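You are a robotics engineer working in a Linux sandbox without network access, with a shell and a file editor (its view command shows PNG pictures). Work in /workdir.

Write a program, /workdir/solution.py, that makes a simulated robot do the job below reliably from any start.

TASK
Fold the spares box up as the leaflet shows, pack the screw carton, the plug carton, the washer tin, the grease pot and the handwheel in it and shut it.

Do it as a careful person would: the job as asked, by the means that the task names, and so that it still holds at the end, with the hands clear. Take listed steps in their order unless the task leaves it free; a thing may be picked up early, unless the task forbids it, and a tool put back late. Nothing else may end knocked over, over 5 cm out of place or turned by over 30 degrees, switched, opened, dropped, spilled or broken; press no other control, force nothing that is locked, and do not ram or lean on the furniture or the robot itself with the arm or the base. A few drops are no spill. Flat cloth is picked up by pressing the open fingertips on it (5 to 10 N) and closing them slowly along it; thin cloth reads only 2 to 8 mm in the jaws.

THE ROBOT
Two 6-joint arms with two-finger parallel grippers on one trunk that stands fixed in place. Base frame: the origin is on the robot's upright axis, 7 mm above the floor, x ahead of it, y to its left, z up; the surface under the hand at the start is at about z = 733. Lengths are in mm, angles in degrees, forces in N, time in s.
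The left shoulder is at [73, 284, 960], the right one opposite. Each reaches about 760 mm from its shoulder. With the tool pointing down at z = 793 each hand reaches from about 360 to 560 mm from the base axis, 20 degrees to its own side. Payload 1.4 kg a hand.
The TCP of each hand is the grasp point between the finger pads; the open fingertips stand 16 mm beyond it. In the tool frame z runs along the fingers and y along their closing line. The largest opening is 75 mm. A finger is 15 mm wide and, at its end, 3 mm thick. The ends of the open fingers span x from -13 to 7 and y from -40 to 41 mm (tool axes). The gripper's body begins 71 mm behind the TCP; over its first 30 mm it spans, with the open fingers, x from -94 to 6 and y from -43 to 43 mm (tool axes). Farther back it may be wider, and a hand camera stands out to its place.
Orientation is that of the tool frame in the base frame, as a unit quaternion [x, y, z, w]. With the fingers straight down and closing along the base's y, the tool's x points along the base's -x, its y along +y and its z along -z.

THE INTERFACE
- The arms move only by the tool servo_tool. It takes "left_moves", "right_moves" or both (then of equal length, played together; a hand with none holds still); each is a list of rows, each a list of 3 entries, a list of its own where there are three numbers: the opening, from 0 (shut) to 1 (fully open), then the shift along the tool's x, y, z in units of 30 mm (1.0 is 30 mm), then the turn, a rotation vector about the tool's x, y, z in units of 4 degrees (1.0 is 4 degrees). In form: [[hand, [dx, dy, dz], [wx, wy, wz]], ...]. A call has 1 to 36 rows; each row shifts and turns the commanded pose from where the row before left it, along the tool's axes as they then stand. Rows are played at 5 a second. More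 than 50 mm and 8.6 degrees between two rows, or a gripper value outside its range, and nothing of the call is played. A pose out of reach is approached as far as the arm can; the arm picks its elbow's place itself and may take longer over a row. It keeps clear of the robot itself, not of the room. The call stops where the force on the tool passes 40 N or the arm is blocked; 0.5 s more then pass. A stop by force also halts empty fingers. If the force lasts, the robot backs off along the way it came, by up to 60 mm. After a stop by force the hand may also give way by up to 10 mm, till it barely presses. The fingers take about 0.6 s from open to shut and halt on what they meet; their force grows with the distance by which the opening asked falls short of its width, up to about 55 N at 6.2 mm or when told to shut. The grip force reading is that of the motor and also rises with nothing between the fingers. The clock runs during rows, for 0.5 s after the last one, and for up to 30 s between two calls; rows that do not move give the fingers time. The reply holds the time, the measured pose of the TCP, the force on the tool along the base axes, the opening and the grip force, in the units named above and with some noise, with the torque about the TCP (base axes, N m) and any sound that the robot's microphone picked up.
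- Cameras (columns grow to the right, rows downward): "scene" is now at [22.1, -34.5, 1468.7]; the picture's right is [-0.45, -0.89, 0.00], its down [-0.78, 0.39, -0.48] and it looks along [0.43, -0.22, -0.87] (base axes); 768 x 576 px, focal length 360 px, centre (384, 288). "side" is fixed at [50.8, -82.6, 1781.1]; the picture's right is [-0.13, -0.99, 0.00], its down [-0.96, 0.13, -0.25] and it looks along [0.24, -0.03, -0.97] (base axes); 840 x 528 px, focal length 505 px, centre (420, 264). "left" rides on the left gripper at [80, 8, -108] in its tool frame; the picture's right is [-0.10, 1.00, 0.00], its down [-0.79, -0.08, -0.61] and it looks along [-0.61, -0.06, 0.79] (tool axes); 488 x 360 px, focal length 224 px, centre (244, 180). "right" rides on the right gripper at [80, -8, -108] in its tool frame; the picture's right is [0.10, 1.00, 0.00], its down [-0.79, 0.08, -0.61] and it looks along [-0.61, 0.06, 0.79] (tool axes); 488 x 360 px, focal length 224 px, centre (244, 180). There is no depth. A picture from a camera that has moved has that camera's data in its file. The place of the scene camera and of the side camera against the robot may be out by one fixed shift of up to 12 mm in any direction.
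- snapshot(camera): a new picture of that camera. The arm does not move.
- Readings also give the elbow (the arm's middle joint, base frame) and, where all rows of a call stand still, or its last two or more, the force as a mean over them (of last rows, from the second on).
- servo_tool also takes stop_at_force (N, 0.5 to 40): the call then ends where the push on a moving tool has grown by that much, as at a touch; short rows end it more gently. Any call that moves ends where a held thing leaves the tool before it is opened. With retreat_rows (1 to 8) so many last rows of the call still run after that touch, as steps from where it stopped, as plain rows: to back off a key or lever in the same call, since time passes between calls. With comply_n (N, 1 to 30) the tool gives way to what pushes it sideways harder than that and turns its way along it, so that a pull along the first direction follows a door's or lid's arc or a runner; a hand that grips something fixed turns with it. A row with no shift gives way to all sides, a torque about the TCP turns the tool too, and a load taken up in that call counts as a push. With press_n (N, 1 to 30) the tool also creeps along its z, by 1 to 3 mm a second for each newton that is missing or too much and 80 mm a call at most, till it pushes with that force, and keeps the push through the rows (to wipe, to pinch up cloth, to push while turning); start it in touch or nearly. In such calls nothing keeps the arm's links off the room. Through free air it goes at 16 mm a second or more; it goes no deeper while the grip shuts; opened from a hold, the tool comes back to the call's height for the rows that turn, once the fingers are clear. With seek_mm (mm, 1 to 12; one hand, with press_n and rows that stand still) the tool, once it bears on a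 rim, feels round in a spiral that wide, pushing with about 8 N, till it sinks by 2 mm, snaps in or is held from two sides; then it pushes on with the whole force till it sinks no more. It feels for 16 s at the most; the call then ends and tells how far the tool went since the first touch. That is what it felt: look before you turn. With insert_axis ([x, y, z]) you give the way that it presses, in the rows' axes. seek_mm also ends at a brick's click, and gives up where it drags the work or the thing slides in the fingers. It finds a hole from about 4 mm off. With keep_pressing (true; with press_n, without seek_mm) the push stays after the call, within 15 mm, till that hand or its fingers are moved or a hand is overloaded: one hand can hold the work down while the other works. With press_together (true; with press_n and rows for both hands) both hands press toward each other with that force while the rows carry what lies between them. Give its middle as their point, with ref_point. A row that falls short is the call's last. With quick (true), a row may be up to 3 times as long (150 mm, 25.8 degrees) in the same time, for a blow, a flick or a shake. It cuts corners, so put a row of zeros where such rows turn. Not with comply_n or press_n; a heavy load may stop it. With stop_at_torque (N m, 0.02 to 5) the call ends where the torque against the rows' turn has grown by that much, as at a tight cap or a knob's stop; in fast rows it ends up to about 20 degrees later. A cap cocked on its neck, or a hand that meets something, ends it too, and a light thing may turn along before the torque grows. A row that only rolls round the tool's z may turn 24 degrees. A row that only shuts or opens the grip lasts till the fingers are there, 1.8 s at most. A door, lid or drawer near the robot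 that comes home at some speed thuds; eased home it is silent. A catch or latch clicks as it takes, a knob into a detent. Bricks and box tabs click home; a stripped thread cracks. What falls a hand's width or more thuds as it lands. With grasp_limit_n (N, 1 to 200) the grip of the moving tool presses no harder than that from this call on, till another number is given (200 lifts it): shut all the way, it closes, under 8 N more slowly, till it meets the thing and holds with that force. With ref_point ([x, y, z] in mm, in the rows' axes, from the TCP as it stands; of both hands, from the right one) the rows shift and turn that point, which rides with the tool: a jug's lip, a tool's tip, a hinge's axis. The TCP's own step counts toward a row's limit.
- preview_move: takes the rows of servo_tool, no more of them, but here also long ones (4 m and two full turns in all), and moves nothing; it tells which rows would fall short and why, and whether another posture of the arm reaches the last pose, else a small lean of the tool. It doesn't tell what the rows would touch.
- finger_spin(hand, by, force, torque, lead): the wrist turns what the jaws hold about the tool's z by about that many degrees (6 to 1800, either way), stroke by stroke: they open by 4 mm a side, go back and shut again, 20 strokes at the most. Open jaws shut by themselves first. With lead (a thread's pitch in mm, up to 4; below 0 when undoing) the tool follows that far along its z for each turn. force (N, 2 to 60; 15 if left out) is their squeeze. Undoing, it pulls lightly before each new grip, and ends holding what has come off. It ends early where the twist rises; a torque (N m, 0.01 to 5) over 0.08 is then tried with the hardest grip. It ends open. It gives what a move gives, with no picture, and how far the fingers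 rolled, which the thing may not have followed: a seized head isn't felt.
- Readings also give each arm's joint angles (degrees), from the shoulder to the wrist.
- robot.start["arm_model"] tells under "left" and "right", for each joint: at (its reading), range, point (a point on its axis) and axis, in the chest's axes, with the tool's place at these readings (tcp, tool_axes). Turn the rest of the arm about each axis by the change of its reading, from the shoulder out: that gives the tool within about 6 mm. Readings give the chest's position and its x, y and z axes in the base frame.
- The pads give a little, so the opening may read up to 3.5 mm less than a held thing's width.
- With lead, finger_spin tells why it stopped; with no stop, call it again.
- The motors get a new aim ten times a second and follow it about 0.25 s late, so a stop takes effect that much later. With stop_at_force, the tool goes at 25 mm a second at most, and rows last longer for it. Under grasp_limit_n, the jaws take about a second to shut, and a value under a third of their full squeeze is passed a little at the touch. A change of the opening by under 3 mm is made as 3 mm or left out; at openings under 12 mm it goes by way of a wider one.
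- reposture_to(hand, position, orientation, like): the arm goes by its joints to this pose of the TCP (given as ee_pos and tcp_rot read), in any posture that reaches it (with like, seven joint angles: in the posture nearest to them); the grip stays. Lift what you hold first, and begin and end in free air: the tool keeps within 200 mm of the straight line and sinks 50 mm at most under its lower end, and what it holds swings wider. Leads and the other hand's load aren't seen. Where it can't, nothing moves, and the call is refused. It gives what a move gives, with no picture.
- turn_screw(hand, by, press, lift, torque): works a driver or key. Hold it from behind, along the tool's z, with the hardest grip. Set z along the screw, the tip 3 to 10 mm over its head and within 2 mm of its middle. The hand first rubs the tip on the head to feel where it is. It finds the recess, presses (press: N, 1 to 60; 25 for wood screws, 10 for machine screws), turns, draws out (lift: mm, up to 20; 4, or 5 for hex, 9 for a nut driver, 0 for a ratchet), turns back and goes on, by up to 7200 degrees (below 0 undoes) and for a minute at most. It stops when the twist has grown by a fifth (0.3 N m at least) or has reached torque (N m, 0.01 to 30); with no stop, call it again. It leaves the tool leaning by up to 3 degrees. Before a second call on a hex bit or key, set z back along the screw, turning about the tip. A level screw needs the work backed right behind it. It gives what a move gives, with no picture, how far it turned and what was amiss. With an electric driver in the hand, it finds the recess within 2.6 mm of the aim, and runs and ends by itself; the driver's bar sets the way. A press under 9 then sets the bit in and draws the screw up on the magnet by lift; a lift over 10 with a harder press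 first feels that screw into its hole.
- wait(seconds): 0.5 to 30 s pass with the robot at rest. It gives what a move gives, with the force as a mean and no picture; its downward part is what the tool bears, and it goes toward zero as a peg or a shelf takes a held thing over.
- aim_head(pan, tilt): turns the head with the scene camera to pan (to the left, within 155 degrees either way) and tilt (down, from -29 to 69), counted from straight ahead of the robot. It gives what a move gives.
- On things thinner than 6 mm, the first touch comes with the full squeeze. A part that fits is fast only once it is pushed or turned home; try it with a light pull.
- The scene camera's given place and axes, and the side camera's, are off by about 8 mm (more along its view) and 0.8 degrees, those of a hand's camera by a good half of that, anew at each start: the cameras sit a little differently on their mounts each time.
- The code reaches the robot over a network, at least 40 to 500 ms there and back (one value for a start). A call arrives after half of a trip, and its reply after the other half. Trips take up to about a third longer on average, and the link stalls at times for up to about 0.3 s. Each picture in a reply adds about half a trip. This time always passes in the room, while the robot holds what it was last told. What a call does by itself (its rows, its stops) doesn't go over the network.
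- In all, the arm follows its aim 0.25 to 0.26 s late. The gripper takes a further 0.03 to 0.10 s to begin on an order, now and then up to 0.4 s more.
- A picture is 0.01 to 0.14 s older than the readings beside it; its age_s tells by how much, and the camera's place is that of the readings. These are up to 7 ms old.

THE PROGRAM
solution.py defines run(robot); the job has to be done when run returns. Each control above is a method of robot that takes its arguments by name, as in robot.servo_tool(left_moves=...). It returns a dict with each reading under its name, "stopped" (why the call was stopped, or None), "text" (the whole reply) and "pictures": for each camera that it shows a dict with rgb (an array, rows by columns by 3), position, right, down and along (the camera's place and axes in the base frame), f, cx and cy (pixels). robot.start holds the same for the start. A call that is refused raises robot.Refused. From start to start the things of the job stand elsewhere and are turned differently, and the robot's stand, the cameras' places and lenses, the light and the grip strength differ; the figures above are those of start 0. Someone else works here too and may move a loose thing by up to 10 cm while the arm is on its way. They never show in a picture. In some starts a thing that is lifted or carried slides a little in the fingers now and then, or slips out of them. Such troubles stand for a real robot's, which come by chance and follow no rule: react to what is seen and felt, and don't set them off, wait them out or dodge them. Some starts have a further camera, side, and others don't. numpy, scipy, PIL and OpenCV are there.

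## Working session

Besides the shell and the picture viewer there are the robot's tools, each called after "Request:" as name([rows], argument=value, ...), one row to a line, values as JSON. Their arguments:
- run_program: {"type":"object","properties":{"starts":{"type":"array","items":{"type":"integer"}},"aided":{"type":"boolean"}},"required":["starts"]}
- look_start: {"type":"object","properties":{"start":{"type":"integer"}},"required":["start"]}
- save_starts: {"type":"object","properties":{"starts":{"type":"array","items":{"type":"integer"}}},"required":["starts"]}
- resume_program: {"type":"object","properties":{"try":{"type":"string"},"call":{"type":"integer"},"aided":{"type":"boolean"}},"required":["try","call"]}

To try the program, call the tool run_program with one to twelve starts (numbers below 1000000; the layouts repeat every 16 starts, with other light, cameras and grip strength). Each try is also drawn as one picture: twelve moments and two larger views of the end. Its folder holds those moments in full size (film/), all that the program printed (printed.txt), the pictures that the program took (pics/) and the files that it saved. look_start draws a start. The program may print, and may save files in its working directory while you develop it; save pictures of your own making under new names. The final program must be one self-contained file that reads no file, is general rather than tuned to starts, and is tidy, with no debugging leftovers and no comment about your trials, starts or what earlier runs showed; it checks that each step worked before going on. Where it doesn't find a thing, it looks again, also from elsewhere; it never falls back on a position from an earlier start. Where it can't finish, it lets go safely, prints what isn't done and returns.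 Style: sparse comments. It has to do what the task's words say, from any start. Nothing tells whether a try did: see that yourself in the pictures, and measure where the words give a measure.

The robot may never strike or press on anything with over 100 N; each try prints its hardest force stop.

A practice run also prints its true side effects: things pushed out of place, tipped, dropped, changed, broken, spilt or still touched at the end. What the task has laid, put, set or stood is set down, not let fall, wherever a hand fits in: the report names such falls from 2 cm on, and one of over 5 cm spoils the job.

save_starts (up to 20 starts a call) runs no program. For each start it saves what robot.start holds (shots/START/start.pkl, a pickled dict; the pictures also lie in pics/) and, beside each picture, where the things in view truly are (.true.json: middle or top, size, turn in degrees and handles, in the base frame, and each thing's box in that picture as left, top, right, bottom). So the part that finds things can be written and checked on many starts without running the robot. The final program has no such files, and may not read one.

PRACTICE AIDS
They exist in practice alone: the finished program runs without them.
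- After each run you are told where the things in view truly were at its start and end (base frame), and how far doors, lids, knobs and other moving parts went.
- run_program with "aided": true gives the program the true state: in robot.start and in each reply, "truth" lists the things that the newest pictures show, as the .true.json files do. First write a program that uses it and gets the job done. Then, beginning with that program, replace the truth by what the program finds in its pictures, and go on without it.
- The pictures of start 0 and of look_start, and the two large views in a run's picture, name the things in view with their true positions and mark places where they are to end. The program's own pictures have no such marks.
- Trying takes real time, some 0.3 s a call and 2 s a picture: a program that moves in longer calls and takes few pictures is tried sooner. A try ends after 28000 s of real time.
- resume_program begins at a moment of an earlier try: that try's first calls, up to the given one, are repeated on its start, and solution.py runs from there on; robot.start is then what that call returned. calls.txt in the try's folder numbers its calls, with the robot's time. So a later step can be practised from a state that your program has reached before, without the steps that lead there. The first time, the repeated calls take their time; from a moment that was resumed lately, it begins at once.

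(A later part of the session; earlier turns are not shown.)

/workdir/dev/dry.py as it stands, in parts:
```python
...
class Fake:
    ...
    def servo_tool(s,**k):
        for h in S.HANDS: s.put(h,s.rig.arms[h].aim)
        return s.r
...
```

```bash
cd /workdir/src; cat d_see.py
```

```text
# ---------------------------------------------------------------- seeing

BENCH_HEIGHT = 740.0
MOUNTS = {"left": ((79.7, 8.1, -108.1), (-0.4974, -0.5472, 1.6015)), "right": ((80.7, -8.3, -107.3), (-0.5342, -0.4841, 1.4144))}
FINGER_OUTLINE = np.array([(9.8, 19, -48), (6, 7.5, -10.5), (6, 2.7, 16), (6, 0, 16), (-7, 0, 16), (-40, -0.3, -34)])


def rim_samples():
    """Points along the edges of each panel, the way out of the panel there, and whether that edge is a cut one."""
    rows = []
    for index, (_, _, _, flat) in enumerate(PANELS.values()):
        for a, b in zip(flat, np.roll(flat, -1, 0)):
            out = unit(np.cross(b - a, Z))
            out *= np.sign(out @ (a - flat.mean(0)))
            for point in np.linspace(a, b, 2 * int(np.linalg.norm(b - a) / 7) + 1)[1::2]:
                cut = all(cv2.pointPolygonTest(np.float32(other[3][:, :2]), tuple((point + out)[:2]), False) < 0 for other in PANELS.values())
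                rows.append((index, point, out, cut))
    return [np.array(column) for column in zip(*rows)]


RIM_PANEL, RIM_POINT, RIM_OUT, RIM_CUT = rim_samples()


def rim(box):
    """The rim's points in the room, with the ways out and the panels' normals."""
    shifts, turns = (np.array(part)[RIM_PANEL] for part in zip(*map(box.pose, PANELS)))
    return shifts + np.einsum("nij,nj->ni", turns, RIM_POINT), np.einsum("nij,nj->ni", turns, RIM_OUT), turns[..., 2]


class Lens:
    def __init__(self, place, axes, f, centre):
        self.place, self.axes, self.f, self.centre = place, axes, f, centre

    def pixels(self, points):
        seen = (points - self.place) @ self.axes
        return np.clip(seen[..., :2] * self.f / np.maximum(seen[..., 2:], 1.0), -2e4, 2e4) + self.centre

    def on_level(self, pixels, z):
        rays = (pixels - self.centre) / self.f @ self.axes.T[:2] + self.axes[:, 2]
        return self.place + rays * (z - self.place[2]) / np.minimum(rays[..., 2:], -0.05)

    def edges(self, points, alongs, outs):
        """The pixels of points on edges, and the edges' normals in the picture."""
        at = self.pixels(points)
        normals = unit(self.pixels(points + alongs) - at)[:, ::-1] * (-1, 1)
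        return at, normals * np.sign(((self.pixels(points + outs) - at) * normals).sum(1))[:, None]


def sample(image, pixels):
    return map_coordinates(image, [pixels[..., 1], pixels[..., 0]], np.float32, order=1)


def across(image, at, normals, offsets):
    return sample(image, at[:, None] + normals[:, None] * np.reshape(offsets, (-1, 1)))


class View:
    """A picture with its colours sorted. The green of the bench tells the camera's colour cast."""

    def __init__(self, camera, picture, q=None, cast=None):
        self.camera, self.picture, self.q, self.mount = camera, picture, q, np.zeros(3)
        self.rgb = cv2.GaussianBlur(np.float32(picture["rgb"]), (0, 0), 0.8)
        r, g, b = np.moveaxis(self.rgb, 2, 0)
        warm, golden = (r - g) / (r + g + 8), (g - b) / (g + b + 8)
        bench = (warm < -0.025) & (golden > 0.02)
        if bench.sum() > (500 if cast is None else 5000):
            cast = np.median([warm[bench], golden[bench]], 1) - (-0.095, 0.04)
        self.cast = cast
        self.warm, self.golden = np.subtract([warm, golden], np.reshape((0.02, 0.06) if cast is None else cast, (2, 1, 1)))
        self.ruddy = r - g
        self.card = (np.abs(self.warm - 0.095) < 0.05) & (np.abs(self.golden - 0.135) < 0.08)
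        self.green = (self.warm < -0.045) & (self.golden > -0.04)
        level = np.median(np.r_[g[self.green | self.card], 90])
        self.pale = (np.abs(self.warm + 0.005) < 0.04) & (g > 1.05 * level)
        self.dark = self.rgb.max(2) < 0.6 * level
        self.kind = np.float32(self.card) - (self.green | self.pale)

    def lens(self, errors):
        """The errors are the camera's turn, that of its focal length in percent, and those of what carries it."""
        picture = self.picture
        if self.camera == "scene":
            place = picture["position"] + errors[4:]
            axes = turned(errors[:3]) @ Rot.from_matrix(np.transpose([picture[key] for key in ("right", "down", "along")])).as_matrix()
        else:
            p, R = Build(self.camera, errors[4:]).pose(self.q)
            place = p + R @ (MOUNTS[self.camera][0] + self.mount)
            axes = R @ turned(errors[:3]) @ Rot.from_rotvec(MOUNTS[self.camera][1]).as_matrix()
        return Lens(place, axes, picture["f"] * (1 + errors[3] / 100), np.array([picture["cx"], picture["cy"]]) - 0.5)

    def cover(self, lens, box):
        mask = np.zeros(self.card.shape, np.uint8)
        for name in PANELS:
            cv2.fillPoly(mask, [np.int32(lens.pixels(box.outline(name)).round())], 1)
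        return mask

    def skyline(self, lens, box):
        """Which of the rim's points lie on the box's outline, with their pixels and normals."""
        points, outs, faces = rim(box)
        alongs = np.cross(outs, faces)
        aside = np.cross(alongs, points - lens.place)
        aside *= np.sign((aside * outs).sum(1))[:, None]
        lift = np.sign((aside * faces).sum(1))[:, None] * CARD / 2
        at, normals = lens.edges(points + lift * faces, alongs, unit(aside))
        free = across(self.cover(lens, box), at, normals, (2, 5, 8)).max(1) == 0
        free &= (at > 3).all(1) & (at < 2 * lens.centre - 3).all(1)
        return free, at[free], normals[free]

    def card_edges(self, at, normals, reach):
        """How far along each normal the card ends; nan where it doesn't."""
        offsets = np.arange(-reach - 3, reach + 3.1, 0.5)
        kind, ruddy = (across(image, at, normals, offsets) for image in (self.kind, self.ruddy))
        drop = ruddy[:, 4:-8] - ruddy[:, 8:-4]
        score = drop * (kind[:, :-12] > 0.5) * (kind[:, 12:] < -0.5) * (1 - 0.5 * np.abs(offsets[6:-6]) / reach)
        rows, k = np.arange(len(at)), score[:, 1:-1].argmax(1) + 1
        before, peak, after = drop[rows, k - 1], drop[rows, k], drop[rows, k + 1]
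        found = (score[rows, k] > 3) & (peak >= np.maximum(before, after))
        return np.where(found, offsets[k + 6] + 0.25 * (before - after) / np.minimum(before - 2 * peak + after, -1e-6), np.nan)


def mount_error(view):
    """How far a hand's camera sits from its nominal place, from the outline of the open fingers."""
    corners = FINGER_OUTLINE + Y * OPEN / 2
    points, alongs = [], []
    for side, (a, b, count) in product((1, -1), zip(corners, corners[1:], (12, 8, 3, 3, 12))):
        points += list(np.linspace(a, b, count + 2)[1:-1] * (1, side, 1))
        alongs += [unit(b - a) * (side, 1, side)] * count
    points, picture = np.array(points), view.picture
    place, turn = MOUNTS[view.camera]
    lens = Lens(place, Rot.from_rotvec(turn).as_matrix(), picture["f"], np.array([picture["cx"], picture["cy"]]) - 0.5)
    normals = unit(lens.pixels(points + alongs) - lens.pixels(points))[:, ::-1] * (-1, 1)
    slopes = np.gradient(view.rgb[..., :2].max(2))[::-1]

    def contrast(pixels):
        return sum(sample(slope, pixels) * normals[:, k] for k, slope in enumerate(slopes))

    shifts = np.array(list(product(np.arange(-16.5, 17, 1.5), repeat=3)))
    shift = shifts[np.tanh(contrast(lens.pixels(points - shifts[:, None])) / 4).mean(1).argmax()]
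    for reach in (4, 2.5, 2):
        tried = lens.pixels(points - shift) + np.multiply.outer(np.arange(-reach, reach + 0.1, 0.25), normals)
        edges = tried[contrast(tried).argmax(0), np.arange(len(points))]
        shift = least_squares(lambda s: ((lens.pixels(points - s) - edges) * normals).sum(1), shift, loss="soft_l1", f_scale=0.4).x
    return shift


class Tracker:
    """A Kalman filter over the box's place and angles and the errors of the cameras and arms."""

    PARTS = {"place": np.r_[0:4], "angles": np.r_[4:19], "scene": np.r_[19:26], "left": np.r_[26:50], "right": np.r_[50:74]}
    PLAY = np.array([0.1, 0.15, 0.2, 0.4, 0.3, 0.3])
    HAND = np.r_[0.5, 0.5, 0.5, 1, 0.6, 1.5, 1.5, 5, 1.5, 5, PLAY, 12, 6, 6, 0.8, 0.8, 2, 2, 2]

    def __init__(self, box):
        self.state = np.zeros(74)
        self.spread = np.diag(np.r_[12, 12, 8, 2, 0, np.full(14, 0.4), 0.6, 0.6, 0.6, 1, 6, 6, 8, self.HAND, self.HAND] ** 2)
        self.postures = dict.fromkeys(HANDS, 0.0)
        self.box = box

    @staticmethod
    def box_of(state):
        return Box(state[:3], state[3], zip(PANELS, state[4:19]))

    @property
    def box(self):
        return self.box_of(self.state)

    @box.setter
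    def box(self, box):
        self.state[:19] = [*box.centre, box.yaw, *box.angles.values()]

    def lens(self, view):
        return view.lens(self.state[self.PARTS[view.camera]])

    def build(self, hand):
        return Build(hand, self.state[self.PARTS[hand][4:]])

    def doubt(self, shift=0.0, turn=0.0, angles=()):
        more = np.r_[shift, shift, 0, turn, [dict(angles).get(name, 0) for name in PANELS]]
        self.spread[:19, :19] += np.diag(more ** 2)

    def loosen(self, hand, q):
        """What is known of the joints' play fades as the arm moves."""
        kept = np.exp(-np.linalg.norm(q - self.postures[hand]) / 60)
        play = self.PARTS[hand][10:16]
        self.state[play] *= kept
        self.spread[play] *= kept
        self.spread[:, play] *= kept
        self.spread[play, play] += (1 - kept ** 2) * self.PLAY ** 2
        self.postures[hand] = q

    def update(self, view):
        """Fits the box's outline to a picture. Returns how many points of it agree."""
        def outline(state):
            return view.lens(state[self.PARTS[view.camera]]).pixels(rim(self.box_of(state))[0])

        if view.camera in HANDS:
            self.loosen(view.camera, view.q)
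        state, first = self.state, outline(self.state)
        slopes = np.zeros((*first.shape, len(state)))
        for k in np.r_[0:19, self.PARTS[view.camera]]:
            slopes[..., k] = (outline(state + 0.05 * np.eye(len(state))[k]) - first) / 0.05
        for reach in (45, 30, 20, 13, 8, 5, 3, 2):
            lens, box = view.lens(state[self.PARTS[view.camera]]), self.box_of(state)
            free, at, normals = view.skyline(lens, box)
            J = np.einsum("ni,nik->nk", normals, slopes[free])
            unsure = 3 * np.sqrt(np.einsum("nk,nk->n", J @ self.spread, J)) + 4
            if reach > 1.5 * unsure.max(initial=4):
                continue
            off = view.card_edges(at, normals, reach)
            misfit = off + J @ (state - self.state)
            found = np.abs(misfit) < 1.5 * unsure
            J, misfit, left = J[found], misfit[found], off[found]
            for _ in range(6):
                noise = (0.5 + reach / 8) ** 2 * (1 + (4 * left / reach) ** 2) ** (1 if reach > 5 else 2)
                gain = np.linalg.solve(J @ self.spread @ J.T + np.diag(noise), J @ self.spread).T
                left = misfit - J @ gain @ misfit
            state = self.state + gain @ misfit
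        agreeing = int((np.abs(left) < 0.8).sum())
        if agreeing < max(10, 0.6 * len(left)):
            return 0
        self.state, self.spread = state, self.spread - gain @ J @ self.spread
        self.spread = (self.spread + self.spread.T) / 2
        return agreeing


class Plan:
    """A picture redrawn from above, as if all of it lay at one height."""

    def __init__(self, view, lens, middle, size, step, yaw=0.0):
        ticks = np.arange(-size / 2, size / 2 + step / 2, step)
        self.view, self.step = view, step
        self.points = middle + ticks[:, None, None] * heading(yaw + 90) + ticks[:, None] * heading(yaw)
        self.pixels = np.float32(lens.pixels(self.points))

    def of(self, image):
        return cv2.remap(np.float32(image), self.pixels, None, cv2.INTER_LINEAR)

    def stencil(self, polygons, reach):
        n = int(reach / self.step)
        fine = np.zeros((8 * n + 4,) * 2, np.float32)
        for polygon in polygons:
            cv2.fillPoly(fine, [np.int32(polygon[:, :2] * 4 / self.step + 4 * n + 2)], 1)
        return cv2.resize(fine, (2 * n + 1,) * 2, interpolation=cv2.INTER_AREA)

    def best(self, scores):
        k = np.unravel_index(scores.argmax(), scores.shape)
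        return scores[k], self.points[k]


def slid(image, stencil):
    return cv2.filter2D(image, -1, stencil, borderType=cv2.BORDER_CONSTANT)


def find_blank(view, z):
    """A tracker for the flat blank, or None."""
    plan = Plan(view, view.lens(np.zeros(7)), np.array([400, 0, z]), 1200, 4)
    card, other = plan.of(view.card), plan.of(view.kind < 0)
    found = []
    for yaw in range(0, 360, 3):
        shape = plan.stencil([Box(0 * Z, yaw).outline(name) for name in PANELS], 400)
        border = cv2.dilate(shape, np.ones((9, 9))) - shape
        found.append((*plan.best(slid(card, shape - 2 * border) - 3 * slid(other, shape)), yaw))
    trackers = [Tracker(Box(centre, wrap(yaw))) for _, centre, yaw in sorted(found, key=lambda each: -each[0])[:6]]
    counts = [tracker.update(view) for tracker in trackers]
    return trackers[np.argmax(counts)] if max(counts) > 60 else None


def find_room(view, lens, z):
    """The bench, and the walls and the leaflet that stand at it, as blocks."""
    plan = Plan(view, lens, np.array([300, 0, z]), 1600, 3)
    green = cv2.morphologyEx(np.uint8(plan.of(view.green & (view.rgb[..., 1] > 35)) > 0.5), cv2.MORPH_OPEN, np.ones((5, 5)))
    border = plan.points[green > cv2.erode(green, np.ones((3, 3)))]

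    def bounds(yaw):
        points = border @ rot(Z, yaw)
        low, high = np.percentile(points, (1.5, 98.5), axis=0)
        return (np.minimum(np.abs(points - low), np.abs(points - high))[:, :2] < 4).sum(), low, high

    yaw = max(np.arange(-20, 70, 0.5), key=lambda yaw: bounds(yaw)[0])
    axes, (_, low, high) = rot(Z, yaw), bounds(yaw)
    along = np.arange(low[1] + 80, high[1], 3.0)
    strip = np.stack(np.broadcast_arrays(high[0] - np.array([[95], [102], [109]]), along, z), -1) @ axes.T
    bare = np.cumsum(sample(np.float32(view.green) + 0.7 * (view.kind >= 0), lens.pixels(strip)).mean(0))
    edge = along[30 + np.argmax(2 * bare[30:-60] - bare[:-90] - bare[90:] - np.arange(len(bare) - 90) / 20)]
    return [block(0 * Z, axes, low - 40 * Z, high + 300 * Y)], [
        block(0 * Z, axes, (high[0], -2e3, 0), (2e3, 2e3, 2e3)), block(0 * Z, axes, (-500, low[1], 0), (2e3, -2e3, 2e3)),
        block(axes @ (high[0] - 121, edge, z), axes @ rot(Y, 22.2), 0 * Z, (50, 420, 319))]


class Spare:
    """A thing to be packed. It shows its colour between two depths below its top, and may have a mark in the middle."""

    def __init__(self, size, depths, colour, mark=None):
        self.size, self.depths, self.colour, self.mark = np.array(size, float), depths, colour, mark
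        self.round = size[0] == size[1]
        self.foot, self.yaw = None, 0.0

    def block(self):
        half = self.size * (0.45 if self.round else 0.5)
        return block(self.foot, rot(Z, self.yaw), half * (-1, -1, 0), (*half[:2], self.size[2]))

    def outline(self, yaw):
        if self.round:
            return np.array([heading(deg) for deg in range(0, 360, 20)]) * self.size[0] / 2
        return np.array([(-1, -1, 0), (1, -1, 0), (1, 1, 0), (-1, 1, 0)]) * self.size / 2 @ rot(Z, yaw).T

    def find(self, view, lens, near, size, walls=()):
        """Looks for it on a square round a point of what it stands on. Returns its foot and yaw, or None."""
        top = near + self.size[2] * Z
        for size, step, turn in ((size, 2, 15), (24, 1, 2)):
            plan = Plan(view, lens, top, size + 110, step)
            own = cv2.morphologyEx(plan.of(self.colour(view)), cv2.MORPH_CLOSE, np.ones((9 // step | 1,) * 2))
            weight = np.float32((np.abs(plan.points - top).max(2) < size / 2) & (block_gaps(plan.points, 10, walls) > 0))
            if self.mark:
                weight *= np.minimum(8 * cv2.blur(plan.of(self.mark(view)), (16 // step + 1,) * 2), 1)
            found = []
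            for yaw in (0,) if self.round else range(0, 180, turn):
                rims = lens.on_level(lens.pixels(np.vstack([top + self.outline(yaw) - depth * Z for depth in self.depths])), top[2])
                shape = plan.stencil([cv2.convexHull(np.float32(rims - top)[:, :2].copy())[:, 0]], 70)
                ring = cv2.dilate(shape, np.ones((12 // step + 1,) * 2)) - shape
                found.append((*plan.best(weight * slid(own, shape / shape.sum() - ring / ring.sum())), yaw))
            score, top, yaw = max(found, key=lambda each: each[0])
        self.score = score
        return (top - self.size[2] * Z, yaw) if score > 0.45 else None


def spares():
    return {
        "screw carton": Spare((68, 44, 22), (0, 22), lambda view: view.golden < -0.1),
        "plug carton": Spare((54, 40, 22), (0, 22), lambda view: (view.golden > 0.3) & (view.warm < 0.25)),
        "washer tin": Spare((46, 46, 20), (0, 0), lambda view: view.pale),
        "grease pot": Spare((40, 40, 24), (0, 8), lambda view: view.warm > 0.25),
        "handwheel": Spare((46, 46, 24), (12, 24), lambda view: view.dark, lambda view: view.golden > 0.17),
    }


class Eyes:
    """Keeps the rig's knowledge of the box, the spares and its own arms up to date."""

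    def __init__(self, rig):
        self.rig, self.tracker = rig, None
        self.casts, self.mounts = {}, {hand: [] for hand in HANDS}

    def view(self, camera):
        reply = self.rig.robot.wait(seconds=0.5)
        view = View(camera, self.rig.robot.snapshot(camera=camera)["pictures"][camera], cast=self.casts.get(camera))
        self.casts[camera] = view.cast
        if camera in HANDS:
            arm, mounts = self.rig.arms[camera], self.mounts[camera]
            arm.read(reply)
            if len(mounts) < 7 and arm.opening > OPEN - 1:
                mounts.append(mount_error(view))
            view.q, view.mount = arm.posture(), np.median(mounts, 0)
        return view

    def fit(self, view):
        self.tracker.box = self.rig.box
        agreeing = self.tracker.update(view)
        self.rig.box = self.tracker.box
        for hand, arm in self.rig.arms.items():
            arm.build = self.tracker.build(hand)
        return agreeing

    def track(self, *cameras):
        return sum(self.fit(self.view(camera)) for camera in cameras)

    def survey(self):
        rig = self.rig
        for pan, tilt in ((-5, 62), (15, 66), (-25, 55)):
            rig.robot.aim_head(pan=pan, tilt=tilt)
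            view = self.view("scene")
            rig.bench, rig.walls = find_room(view, view.lens(np.zeros(7)), BENCH_HEIGHT)
            for hand in HANDS:
                rig.park(hand)
            self.tracker = find_blank(self.view("scene"), BENCH_HEIGHT)
            if self.tracker:
                rig.box = self.tracker.box
                return self.look_round()
        raise Failed("the flat box is not to be seen")

    def look_round(self):
        rig, view = self.rig, self.view("scene")
        self.fit(view)
        lens, z = self.tracker.lens(view), rig.box.centre[2]
        rig.bench, rig.walls = find_room(view, lens, z)
        for name, spare in spares().items():
            found = spare.find(view, lens, np.array([480, -80, z]), 760, rig.walls)
            if found:
                spare.foot, spare.yaw = found
                rig.spares[name] = spare

    def lookouts(self, hands, targets, count=150):
        """Free postures from which a hand's camera sees one of these points."""
        rng, options = np.random.default_rng(0), []
        for hand, target, _ in product(hands, targets, range(count)):
            R = leaning(*rng.uniform(0, (360, 360, 38)))
            sight = R @ (-0.45, 0, 0.89)
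            if sight[2] < -0.65:
                options.append(Option(hand, [Step(target - sight * rng.uniform(230, 330), R, OPEN, np.array(MOUNTS[hand][0]))]))
        return [option for option in self.rig.rate(options, alone=False) if option.merit > -10]

    def calibrate(self, hand):
        rig, arm = self.rig, self.rig.arms[hand]
        targets = [rig.box.at(x, y, 0) for x, y in ((-90, -120), (90, -120), (100, 100), (0, -100))]
        steps = [option.steps[0] for option in self.lookouts([hand], targets)]
        goals = np.array([arm.joints(step.p - step.R @ step.at, step.R) for step in steps]).reshape(-1, 6)
        visited, good = [], 0
        while good < 6:
            if len(visited) >= min(len(goals), 14):
                raise Failed(f"the {hand} camera does not find the box")
            novelty = np.linalg.norm(goals[:, None] - visited, axis=2).min(1) if visited else -np.abs(goals - goals.mean(0)).sum(1)
            visited.append(goals[novelty.argmax()])
            with suppress(Failed):
                rig.go(hand, visited[-1], OPEN)
                good += self.track(hand) > 25
        rig.park(hand)
        arm.doubt = 0.0
```

```bash
cd /workdir/src; cat e_job.py x_practice.py x7.py; cat ../dev/dry.py; cat ../runs/039_start12/printed.txt; tail -12 ../runs/039_start12/calls.txt
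```

```text
# ---------------------------------------------------------------- folding

ALL_CARD = ("bench", *PANELS)
ATTITUDES = [(leaning(yaw, toward, lean), lean) for lean in (0, 17, 34)
             for toward in range(0, 360 if lean else 1, 45) for yaw in range(0, 360, 45)]


def lowest(R, width=0.0):
    """The point of the fingertips that touches a level surface first."""
    return TIP - np.clip(10 * R[2], -1, 1) * (5, 2 + width / 2, 0)


def holds(rig, box, spots, force, width=0):
    options = []
    for hand, spot, (R, lean) in product(HANDS, spots, ATTITUDES):
        down = Step(box.at(*spot, CARD), R, width, lowest(R, width), speed=30)
        options.append(Option(hand, [down.but(p=down.p - 70 * R[:, 2]), down, down.but(push=force)], lean / 8 + width * abs(R[2, 1]) / 3))
    return rig.rate(options, ("bench", "base", "back wall", "lid"), box)


@contextmanager
def holding(rig, work, hold):
    rig.park(work.hand)
    rig.travel(hold.hand, hold.steps[0])
    rig.move(hold.hand, hold.steps[1:])
    rig.travel(work.hand, work.steps[0])
    yield
    rig.park(work.hand)
    rig.move(hold.hand, hold.steps[::-1])


def sprung(angle):
    """Where a crease comes to rest that has been bent this far."""
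    return max(0.63 * (angle - 14), 0)


class Hinge:
    """A crease, and steps for an open hand that reaches across it. A positive roll turns it the way the card folds."""

    def __init__(self, box, name, way=(0, 1, 0)):
        self.origin, self.axes = box.crease(name)
        self.along, self.flip, self.pitch = way

    def out(self, angle):
        return self.axes @ rot(Y, -angle)[:, 0]

    def point(self, angle, radius):
        return self.origin + self.axes[:, 1] * self.along + self.out(angle) * radius - self.out(angle + 90) * CARD / 2

    def polar(self, p):
        x, _, z = (p - self.origin) @ self.axes
        radius = np.hypot(x, z)
        return wrap(np.degrees(np.arctan2(z, x) + CARD / 2 / radius) - 90) + 90, radius

    def step(self, p, roll, width, finger=1, depth=0.0, **more):
        """The pad of the outer (1) or the inner (-1) finger at p, so far from its end."""
        R = self.axes @ rot(Y, -roll) @ rot(X, self.pitch) @ leaning(90 * self.flip)
        up = R.T @ self.out(roll + 90)
        across = finger * np.sign(R[:, 1] @ self.axes[:, 0]) * width / 2
        return Step(p, R, width, TIP + (-5 * np.clip(10 * up[0], -1, 1), across, 0) + depth * up, **more)


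def bend(rig, hand, hinge, steps, most):
    """Takes a finger round a crease and back, pushing harder while it lags. Returns how far the card was bent."""
    arm, more, peak, done = rig.arms[hand], np.zeros(3), 0.0, []
    for step in steps:
        aim, radius = hinge.polar(step.p)
        axes = hinge.axes @ rot(Y, -aim)
        for _ in range(5):
            done.append(step.but(push=step.push + axes @ more))
            rig.move(hand, done[-1:])
            off = (step.p - arm.reached(done[-1])) @ axes
            if abs(off[0]) > 14 or off[2] < -20:
                print('slip', round(peak), off, end=' ')
                rig.move(hand, [step.but(p=arm.pose(at=step.at)[0], push=0 * Z)])
                return peak
            peak = max(peak, hinge.polar(arm.reached(done[-1]))[0])
            more = np.clip(more + (0.05, 0.1, 0.25) * off, (-1.5, -3, -most), (1.5, 3, most))
            if off[2] < (2 if step is steps[-1] else 5):
                break
    print(f'peak {peak:.0f} more {more[2]:.1f} n{len(done)}', end=' '); brief(rig, hand, hinge.name, done[-1])
    back = [step for step in done[::-1] if hinge.polar(step.p)[0] > sprung(peak)]
    rig.move(hand, [step.but(push=share * step.push, speed=60, hold=0) for step, share in zip(back, np.linspace(0.6, 0, len(back)))])
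    return peak


def lift_steps(hinge, span, force, start, end):
    """The outer finger slides along the bench to a panel's edge, leans on it and takes it up by friction."""
    lean = max((2.3 if start < 3 else 1.6) * force, 7)
    edge = hinge.step(hinge.point(0, span), -8, 55, speed=30)
    beside = edge.but(p=edge.p + 9 * hinge.out(0))
    steps = [beside.but(p=beside.p + 35 * Z), beside, beside.but(push=-5 * Z, hold=1), edge.but(push=-lean * hinge.out(0) - 3 * Z, hold=2)]
    for angle in np.linspace(0, end, 2 + int(end / 6))[1:]:
        push = force * min(angle / 14, 1) * hinge.out(angle + 90) - lean * hinge.out(angle)
        steps.append(hinge.step(hinge.point(angle, span), -8, 55, push=push, speed=15))
    return steps


def sweep_steps(hinge, span, force, start, end):
    """The outer finger comes down beside a raised panel and takes it on round its crease."""
    depth = min(span * np.sin(np.radians(start)), 15.0)
    edge = hinge.step(hinge.point(start, span), -8, 55, depth=depth, speed=30)
    beside = edge.but(p=edge.p + 9 * hinge.out(0))
    steps = [beside.but(p=beside.p + (depth + 25) * Z), beside, edge, edge.but(push=-force * np.cos(np.radians(start)) * hinge.out(0))]
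    for angle in np.linspace(start, end, 2 + int((end - start) / 13))[1:]:
        roll, width = np.interp(angle, (start, start + 60), (-8, 4)), np.interp(angle, (40, 90), (55, 32))
        push = force * min(0.2 + (angle - start) / (15 + start / 2), 1) * (1 + angle / 500) * hinge.out(angle + 90)
        push -= force * max(np.cos(np.radians(angle)), 0.2) * hinge.out(angle)
        if angle < 90 + roll:
            steps.append(hinge.step(hinge.point(angle, span), roll, width, depth=depth, push=push, speed=35))
        else:
            steps.append(hinge.step(hinge.point(angle, span - depth), roll, width, push=push * span / (span - depth), speed=35))
    return steps


def plan_sweep(rig, box, name, span, force, alongs, spots):
    options = []
    for way in product(alongs, (1, -1), range(-30, 31, 10)):
        hinge = Hinge(box, name, way)
        steps = lift_steps(hinge, span, force, 0, 20)[:4] + sweep_steps(hinge, span, force, 25, 160)[:2:-3][::-1]
        options += [Option(hand, steps, abs(way[2]) / 6 + abs(way[0]) / 40, way) for hand in HANDS]
    return rig.pair(rig.rate(options, ALL_CARD, box), holds(rig, box, spots, 1.15 * force * box.crease(name)[1][:, 0] - 23 * Z))


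def turn_up(rig, name, span, force, goal, alongs, spots):
    eyes = rig.eyes
    work, hold, _ = plan_sweep(rig, rig.box, name, span, force, alongs, spots)
    print('\n', name, work.hand, work.way, round(_), rig.box.axes.T @ (hold.steps[1].p - rig.box.centre), end=': ')
    with holding(rig, work, hold):
        beyond = 14 + goal / 0.63
        eyes.tracker.doubt(3, 1)
        eyes.track("scene", work.hand)
        for _ in range(9):
            hinge, start = Hinge(rig.box, name, work.way), rig.box.angles[name]; hinge.name = name
            end = 21 if start < 3 else 45 if start < 12 else beyond
            steps = (lift_steps if start < 12 else sweep_steps)(hinge, span, force, start, end)
            rig.move(work.hand, steps[:4])
            rest = max(start, sprung(bend(rig, work.hand, hinge, steps[4:], 1.2 * force)))
            beside = hinge.step(hinge.point(rest, span) + 12 * hinge.out(0), -8, 55)
            rig.move(work.hand, [beside, beside.but(p=beside.p + 40 * Z)])
            rest = eyes.gauge(name, work.hand)
            print('rest', round(rest), end=' || ')
            if rest > goal - 5:
                break
            if end > 90:
                beyond = min(end + (goal - rest), 176)
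    show(rig)


def ear_steps(box, name, R, end):
    hinge, start = Hinge(box, name), box.angles[name]
    hinge.along = np.sign(hinge.axes[2, 1]) * 10
    steps = []
    for angle in np.linspace(start - 12, end, 12):
        ahead = hinge.out(angle + 90)
        at = np.array([-1.0, 0, 8]) + (5, 3, 0) * (ahead @ R)
        steps.append(Step(hinge.point(angle, 40), R, 0, at, ahead * np.clip((angle - start) / 6, 0, 3), 40))
    return [steps[0].but(p=steps[0].p + 45 * Z), *steps]


def plan_ear(rig, box, name, end):
    options = []
    for R, lean in ATTITUDES:
        steps = ear_steps(box, name, R, end)
        options += [Option(hand, [steps[k] for k in (0, 1, 5, 9, -1)], lean / 5, R) for hand in HANDS]
    return rig.pair(rig.rate(options, (name,), box), holds(rig, box, list(product((-50, 50), (-45, 45))), -18 * Z))


def turn_in(rig, name, end=140):
    work, hold, _ = plan_ear(rig, rig.box, name, end)
    print(name, work.hand, work.way[:, 2] * 10, round(_), end=': ')
    with holding(rig, work, hold):
        rig.eyes.tracker.doubt(3, 1)
        rig.eyes.track("scene", work.hand)
        steps = ear_steps(rig.box, name, work.way, end); hinge = Hinge(rig.box, name); hinge.name = name
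        rig.move(work.hand, steps[:2])
        bend(rig, work.hand, hinge, steps[2:], 6)
        p, R = rig.arms[work.hand].pose(at=TIP)
        rig.move(work.hand, [Step(p + 55 * Z, R, 0)])
        rig.eyes.gauge(name, work.hand)
    show(rig)


def drag(rig, centre, yaw):
    box, goal = rig.box, rig.box.moved(centre, yaw)
    options = []
    for hand, x, y, turn, pitch in product(HANDS, (-40, 20), (-40, 40), range(0, 360, 30), (-20, 0, 20)):
        a, b = (Step(each.at(x, y, CARD), each.axes @ leaning(turn) @ rot(Y, pitch), OPEN, TIP - 5 * np.sign(pitch) * X, speed=30) for each in (box, goal))
        pull = 4.5 * unit(b.p - a.p) - 9 * Z
        options.append(Option(hand, [a.but(p=a.p + 70 * Z), a, a.but(push=-9 * Z), a.but(push=pull), b.but(push=pull), b.but(push=-9 * Z), b, b.but(p=b.p + 70 * Z)], abs(pitch) / 5))
    best = rig.choose(options, ALL_CARD)
    rig.park(OTHER[best.hand])
    rig.travel(best.hand, best.steps[0])
    rig.move(best.hand, best.steps[1:])
    rig.box = goal

np.set_printoptions(precision=1, suppress=True, linewidth=200)
import pickle, os


class Spy:
    """Passes calls on, keeps the truth and the numbers of the calls."""
    def __init__(s, robot): s.robot, s.start, s.Refused, s.n, s.T, s.fresh, s.last = robot, robot.start, robot.Refused, 0, {}, {}, None
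    def __getattr__(s, name):
        def call(**k):
            s.n += 1; s.last = r = getattr(s.robot, name)(**k)
            if name == 'snapshot':
                for t in r.get('truth', []): k = t['name'].replace('spares box ', ''); s.T[k] = t; s.fresh[k] = s.n
            for line in r['text'].split('\n'):
                if 'sound' in line.lower() or 'heard' in line.lower(): print(f'[{s.n} {line[:90]}]', end=' ')
            return r
        return call


def save(rig, eyes, tag):
    S = dict(arms=rig.arms, box=rig.box, bench=rig.bench, walls=rig.walls), {k: (s.foot, s.yaw) for k, s in rig.spares.items()}, dict(tracker=eyes.tracker, casts=eyes.casts, mounts=eyes.mounts)
    def flat(o):
        if isinstance(o, dict): return {k: flat(v) for k, v in o.items()}
        if isinstance(o, (Arm, Box, Tracker, Build)): return {'__c': type(o).__name__, **flat(vars(o))}
        return o
    pickle.dump([flat(x) for x in S], open(f'{tag}.pkl', 'wb')); print(f'<{tag}@{rig.robot.n}>')


def begin(robot, state=None):
    if 't' not in robot.start: robot.start = robot.wait(seconds=0.5)
    rig = Rig(Spy(robot)); eyes = rig.eyes = Eyes(rig)
    if state:
        def un(o):
            if not isinstance(o, dict): return o
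            d = {k: un(v) for k, v in o.items()}
            if '__c' not in d: return d
            c = globals()[d.pop('__c')]; x = c.__new__(c); vars(x).update(d); return x
        import base64, zlib
        a, s, e = map(un, pickle.loads(zlib.decompress(base64.b85decode(state)))); vars(rig).update(a); vars(eyes).update(e)
        for k, sp in spares().items():
            if k in s: sp.foot, sp.yaw = s[k]; rig.spares[k] = sp
    else:
        eyes.survey()
        for h in HANDS: eyes.calibrate(h)
        eyes.look_round(); save(rig, eyes, 'cal')
    return rig, eyes


def short(k): return ''.join(w[0] for w in k.split())


def peek(rig, *names, cams=('left', 'right', 'scene')):
    n = rig.robot.n
    for c in cams:
        rig.robot.snapshot(camera=c)
        if names and all(rig.robot.fresh.get(k, 0) > n for k in names): break
    return [rig.robot.T[k]['now'] if rig.robot.fresh.get(k, 0) > n else None for k in names]


def adopt(rig):
    rig.box = rig.box.folded({k: t['now'] for k, t in rig.robot.T.items() if 'now' in t and k in PANELS})


def show(rig, tag=''):
    T, b = rig.robot.T, rig.box; t = T.get('spares box')
    print('SHOW', tag, t and (t['centre'][:2], t['yaw'], t['tilt']), b.centre, round(b.yaw, 1), ' '.join(f"{short(k)}={T[k]['now']:.0f}/{a:.0f}" for k, a in b.angles.items() if k in T and max(abs(T[k]['now']), abs(a)) > 1.5))


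def say(rig, hand, step, tag=''):
    a = rig.arms[hand]; b = rig.box; p, R = a.pose(at=step.at)
    print(tag, hand[0], 'at', (b.axes.T @ (p - b.centre)).round(), 'err', (b.axes.T @ (p - step.p)).round(), 'F', (b.axes.T @ a.force).round(), end=' ')


def run(robot):
    import traceback
    try:
        main(*begin(robot, STATE))
    except Exception as e:
        print('\nERR', repr(e), [f'{f.name}:{f.lineno}' for f in traceback.extract_tb(e.__traceback__)][1:])


DATA = []


def true_gauge(eyes, name, hand):
    rig = eyes.rig; eyes.tracker.doubt(6, 3, {k: 1 for k in list(PANELS)[1:]})
    views = [eyes.view(c) for c in ('scene', OTHER[hand], hand)]; adopt(rig); true = rig.box.angles
    n = [eyes.fit(v) for v in views]
    if n[0] == 0 or n[2] == 0: print('fit', n, end=' ')
    DATA.append((name, true, vars(rig.box), [(v.camera, v.picture, v.cast, vars(eyes.tracker.lens(v))) for v in views], {h: (a.build.angles(a.q), a.opening) for h, a in rig.arms.items()}))
    pickle.dump(DATA, open('gauge.pkl', 'wb'))
    return rig.box.angles[name]


Eyes.gauge = true_gauge


def brief(rig, h, name, step):
    """angle, (radius, along, angle) of the finger, force on the card (radial, along, tangential)"""
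    th, = peek(rig, name, cams=(h, OTHER[h], 'scene')); o, A = rig.box.crease(name); a = rig.arms[h]; d = A.T @ (a.pose(at=step.at)[0] - o)
    t = rig.robot.T['spares box']['tilt']; f = (A @ rot(Y, -(th or 0))).T @ -a.force
    print(th and round(th), f'r{np.hypot(d[0], d[2]):.0f} y{d[1]:.0f} a{np.degrees(np.arctan2(d[2], d[0])):.0f} F{f[0]:.0f},{f[1]:.0f},{f[2]:.0f}' + (f' tilt{t}' if t else ''), end=' | '); return th


def goto(rig, gap, u, dy):
    m, B, h = rig.bench[0]; c = B @ (m @ B[:, 0] + h[0] - 271 - gap, u, rig.box.centre[2]); yaw = bearing(B[:, 0]) + dy
    for _ in range(3):
        if np.linalg.norm(c - rig.box.centre) < 12 and abs(yaw - rig.box.yaw) < 4: break
        drag(rig, c, yaw); rig.eyes.tracker.doubt(15, 8)
        for hand in HANDS: rig.park(hand)
        print('drag', rig.eyes.track('scene'), (rig.box.centre - c)[:2].round(), round(rig.box.yaw - yaw), end=' ')


def main(rig, eyes):
    goto(rig,60,-215,15); save(rig,eyes,'drag')
    for name in ('right side','left side'):
        turn_up(rig,name,49,6.5,87,(-40,-20,0,20,40),list(product((-50,-25,0,25,50),(-55,-25,0,25,55))))
    save(rig,eyes,'sides')
    for name in ('left front ear','right front ear','right back ear','left back ear'):
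        turn_in(rig,name); save(rig,eyes,short(name))
import sys,pickle,numpy as np,time,os
sys.path.insert(0,'/workdir'); sys.dont_write_bytecode=True; os.chdir('/tmp')
import solution as S
class Fake:
    class Refused(Exception): pass
    def __init__(s,n):
        s.start=pickle.load(open(f'/workdir/shots/{n}/start.pkl','rb')); s.r={k:v for k,v in s.start.items() if k!='arm_model'}; s.r['text']=''
    def put(s,h,q): p,R=S.frames(h,q)[2:]; s.r[h+'_ee_pos']=p;s.r[h+'_tcp_rot']=S.Rot.from_matrix(R).as_quat()
    def servo_tool(s,**k):
        for h in S.HANDS: s.put(h,s.rig.arms[h].aim)
        return s.r
    def __getattr__(s,n): return lambda **k:s.r
S.brief=S.say=S.show=S.save=S.adopt=lambda *a,**k:None
S.peek=lambda rig,*n,**k:[0]*len(n)
S.FLEX*=0
S.Eyes.track=lambda *a:50
def gauge(e,name,hand):
    a=e.rig.box.angles[name]; a=25 if a<10 and 'ear' not in name else 88; e.rig.box=e.rig.box.folded({name:a}); return a
S.Eyes.gauge=gauge
t=time.time(); f=Fake(0); rig,eyes=S.begin(f,S.STATE); f.rig=rig
S.main(rig,eyes)
print('dry ok',round(time.time()-t))
drag 95 [ 7. -5.] -9 drag 110 [ 7. -3.] -8 drag 103 [ 8. -1.] -8 <drag@16>

 right side left (20, -1, -30) -23 [-50.  -0.   3.]: peak 22 more 2.4 n5 23 r42 y23 a26 F-14,-3,8 | rest 5 || peak 46 more 0.0 n8 49 r42 y23 a50 F-9,-3,7 | rest 23 || peak 144 more 2.3 n14 145 r32 y23 a147 F-5,-3,16 | rest 84 || SHOW  ([343.0, 11.0], 46.0, 0) [356.4   6.2 739.7] 45.9 rs=84/84 rfe=-9/-9 rbe=-9/-9

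 left side right (40, 1, -20) -27 [50. -0.  3.]: peak 19 more 1.8 n5 17 r43 y43 a22 F-17,-3,7 | rest 1 || 
ERR Failed('the right arm was stopped: stopped in row 15 (left hand): the force on the tool passed its limit at 40 N (the readings are from after the stop); the commanded pose is now the measured one') ['main:1272', 'turn_up:1097', 'move:393', 'play:390']
150 295.2 s servo_tool
151 296.1 s servo_tool
152 296.4 s snapshot
153 298.4 s servo_tool
154 300.4 s servo_tool
155 301.6 s wait
156 301.8 s snapshot
157 303.3 s wait
158 303.5 s snapshot
159 304.9 s wait
160 305.1 s snapshot
161 309.1 s servo_tool
```

View /workdir/runs/039_start12/film.png

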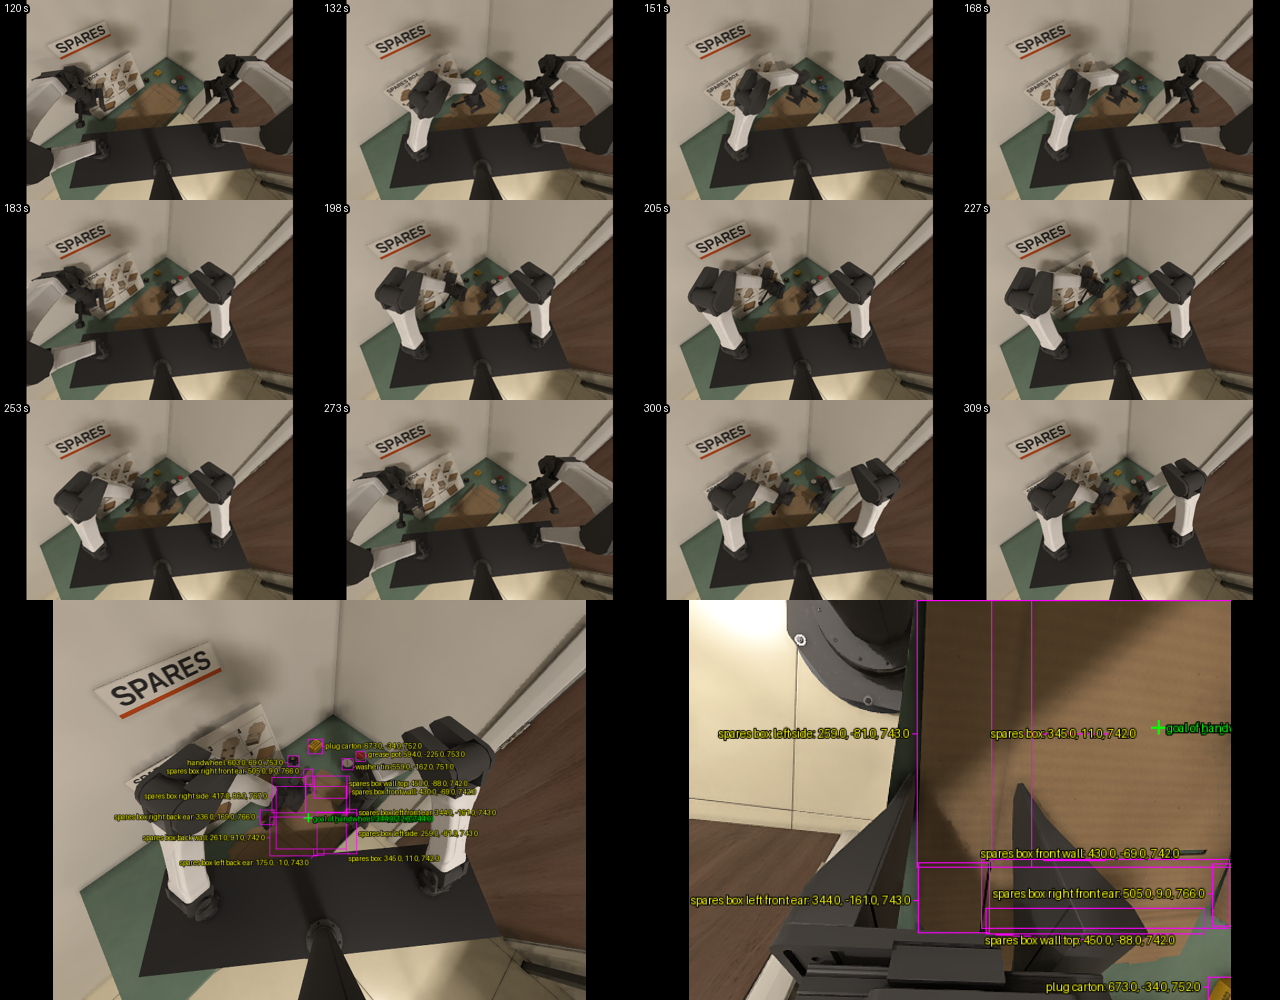

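```bash
cd /workdir; cat > solution.py <<'E'
def run(robot):
    r = robot.wait(seconds=0.5) if 't' not in robot.start else robot.start
    print({k: v for k, v in r.items() if 'force' in k or 'pos' in k})
    for _ in range(3):
        r = robot.servo_tool(right_moves=[[0.73,[0,0,0],[0,0,0]]])
        print(r['left_ft_force'], r['right_ft_force'])
E
ls runs/039_start12/pics | tail -8
```

```text
181_right.json
181_right.png
186_scene.json
186_scene.png
188_left.json
188_left.png
190_right.json
190_right.png
```

Request:
resume_program(try="039_start12", call=160)

```text
start 12: the program ran to its end; ended at 308 s after 3 calls; force stops 0; side effects: spares is still touched; picture: runs/040_start12/film.png
truly, at the start (base frame, mm): spares box middle [340.0, 34.0, 742.0], turned 44.0 degrees; screw carton middle [490.0, -228.0, 752.0], turned -105.0 degrees; spares box inside top [339.0, 35.0, 744.0], turned 44.0 degrees; plug carton middle [673.0, -34.0, 752.0], turned -43.0 degrees; washer tin middle [559.0, -162.0, 751.0], turned 178.0 degrees; grease pot middle [594.0, -225.0, 753.0], turned -139.0 degrees; handwheel middle [603.0, 69.0, 753.0], turned 52.0 degrees; spares box back wall middle [259.0, 117.0, 742.0], turned to -0.0 degrees (shut 90.0, open 0.0); spares box left front ear middle [332.0, -138.0, 742.0], turned to -0.0 degrees (shut 90.0, open 0.0); spares box right side middle [430.0, 122.0, 742.0], turned to 0.0 degrees (shut 90.0, open 0.0); spares box right back ear middle [349.0, 205.0, 742.0], turned to 0.0 degrees (shut 90.0, open 0.0); leaflet middle [459.0, 287.0, 888.0], turned -51.0 degrees; spares box left side middle [250.0, -54.0, 742.0], turned to 0.0 degrees (shut 90.0, open 0.0); spares box left back ear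 middle [169.0, 29.0, 742.0], turned to 0.0 degrees (shut 90.0, open 0.0); spares box front wall middle [421.0, -49.0, 742.0], turned to -0.0 degrees (shut 90.0, open 0.0); spares box lid middle [181.0, 196.0, 742.0], turned to 0.0 degrees (shut 90.0, open 0.0)
truly, at the end (base frame, mm): spares box middle [345.0, 11.0, 742.0], turned 46.0 degrees; screw carton middle [490.0, -228.0, 752.0], turned -105.0 degrees; spares box inside top [344.0, 12.0, 744.0], turned 46.0 degrees; plug carton middle [673.0, -34.0, 752.0], turned -43.0 degrees; washer tin middle [559.0, -162.0, 751.0], turned 178.0 degrees; grease pot middle [594.0, -225.0, 753.0], turned -139.0 degrees; handwheel middle [603.0, 69.0, 753.0], turned 52.0 degrees; spares box right side middle [417.0, 86.0, 767.0], turned to 83.8 degrees (shut 90.0, open 0.0); spares box left side middle [258.0, -81.0, 743.0], turned to 1.5 degrees (shut 90.0, open 0.0); spares box left front ear middle [343.0, -162.0, 743.0], turned to 0.0 degrees (shut 90.0, open 0.0); spares box right back ear middle [336.0, 169.0, 766.0], turned to -9.2 degrees (shut 90.0, open 0.0); spares box back wall middle [261.0, 91.0, 742.0], turned to 0.0 degrees (shut 90.0, open 0.0); spares box front wall middle [429.0, -70.0, 742.0], turned to 0.1 degrees (shut 90.0, open 0.0); spares box right front ear middle [505.0, 9.0, 766.0], turned to -9.2 degrees (shut 90.0, open 0.0); spares box wall top middle [449.0, -89.0, 742.0], turned to -0.0 degrees (shut 90.0, open 0.0); spares box left back ear middle [174.0, -1.0, 743.0], turned to 0.1 degrees (shut 90.0, open 0.0)
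truly, parts that move: spares box back wall turns from 90 (shut) to 0 (open) degrees: -0 at the start, -0 to -0 on the way, 0 at the end; spares box left front ear turns from 90 (shut) to 0 (open) degrees: -0 at the start, -0 to -0 on the way, 0 at the end; spares box right side turns from 90 (shut) to 0 (open) degrees: 0 at the start, 0 to 145 on the way, 83.8 at the end; spares box right back ear turns from 90 (shut) to 0 (open) degrees: 0 at the start, -23.4 to 0 on the way, -9.2 at the end; spares box left side turns from 90 (shut) to 0 (open) degrees: 0 at the start, 0 to 16.6 on the way, 1.5 at the end; spares box left back ear turns from 90 (shut) to 0 (open) degrees: 0 at the start, 0 to 0.1 on the way, 0.1 at the end; spares box front wall turns from 90 (shut) to 0 (open) degrees: -0 at the start, -0 to 0.1 on the way, 0.1 at the end; spares box lid turns from 90 (shut) to 0 (open) degrees: 0 at the start, 0 to 0 on the way, 0 at the end
{'left_ee_pos': [372.5, 65.8, 745.4], 'left_ft_force': [1.6, 7.3, 28.9], 'left_grasp_force': 44.7, 'right_ee_pos': [278.8, -118.3, 802.5], 'right_ft_force': [0.5, 1.0, -1.2], 'right_grasp_force': 0.1, 'chest position': [-0.3, 0.1, 960.0]}
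[2.4, 7.7, 28.0] [0.6, -0.3, -1.2]
[2.3, 8.0, 28.0] [-0.6, 0.3, -1.6]
[2.6, 8.2, 27.8] [-0.8, 0.7, -2.1]
```

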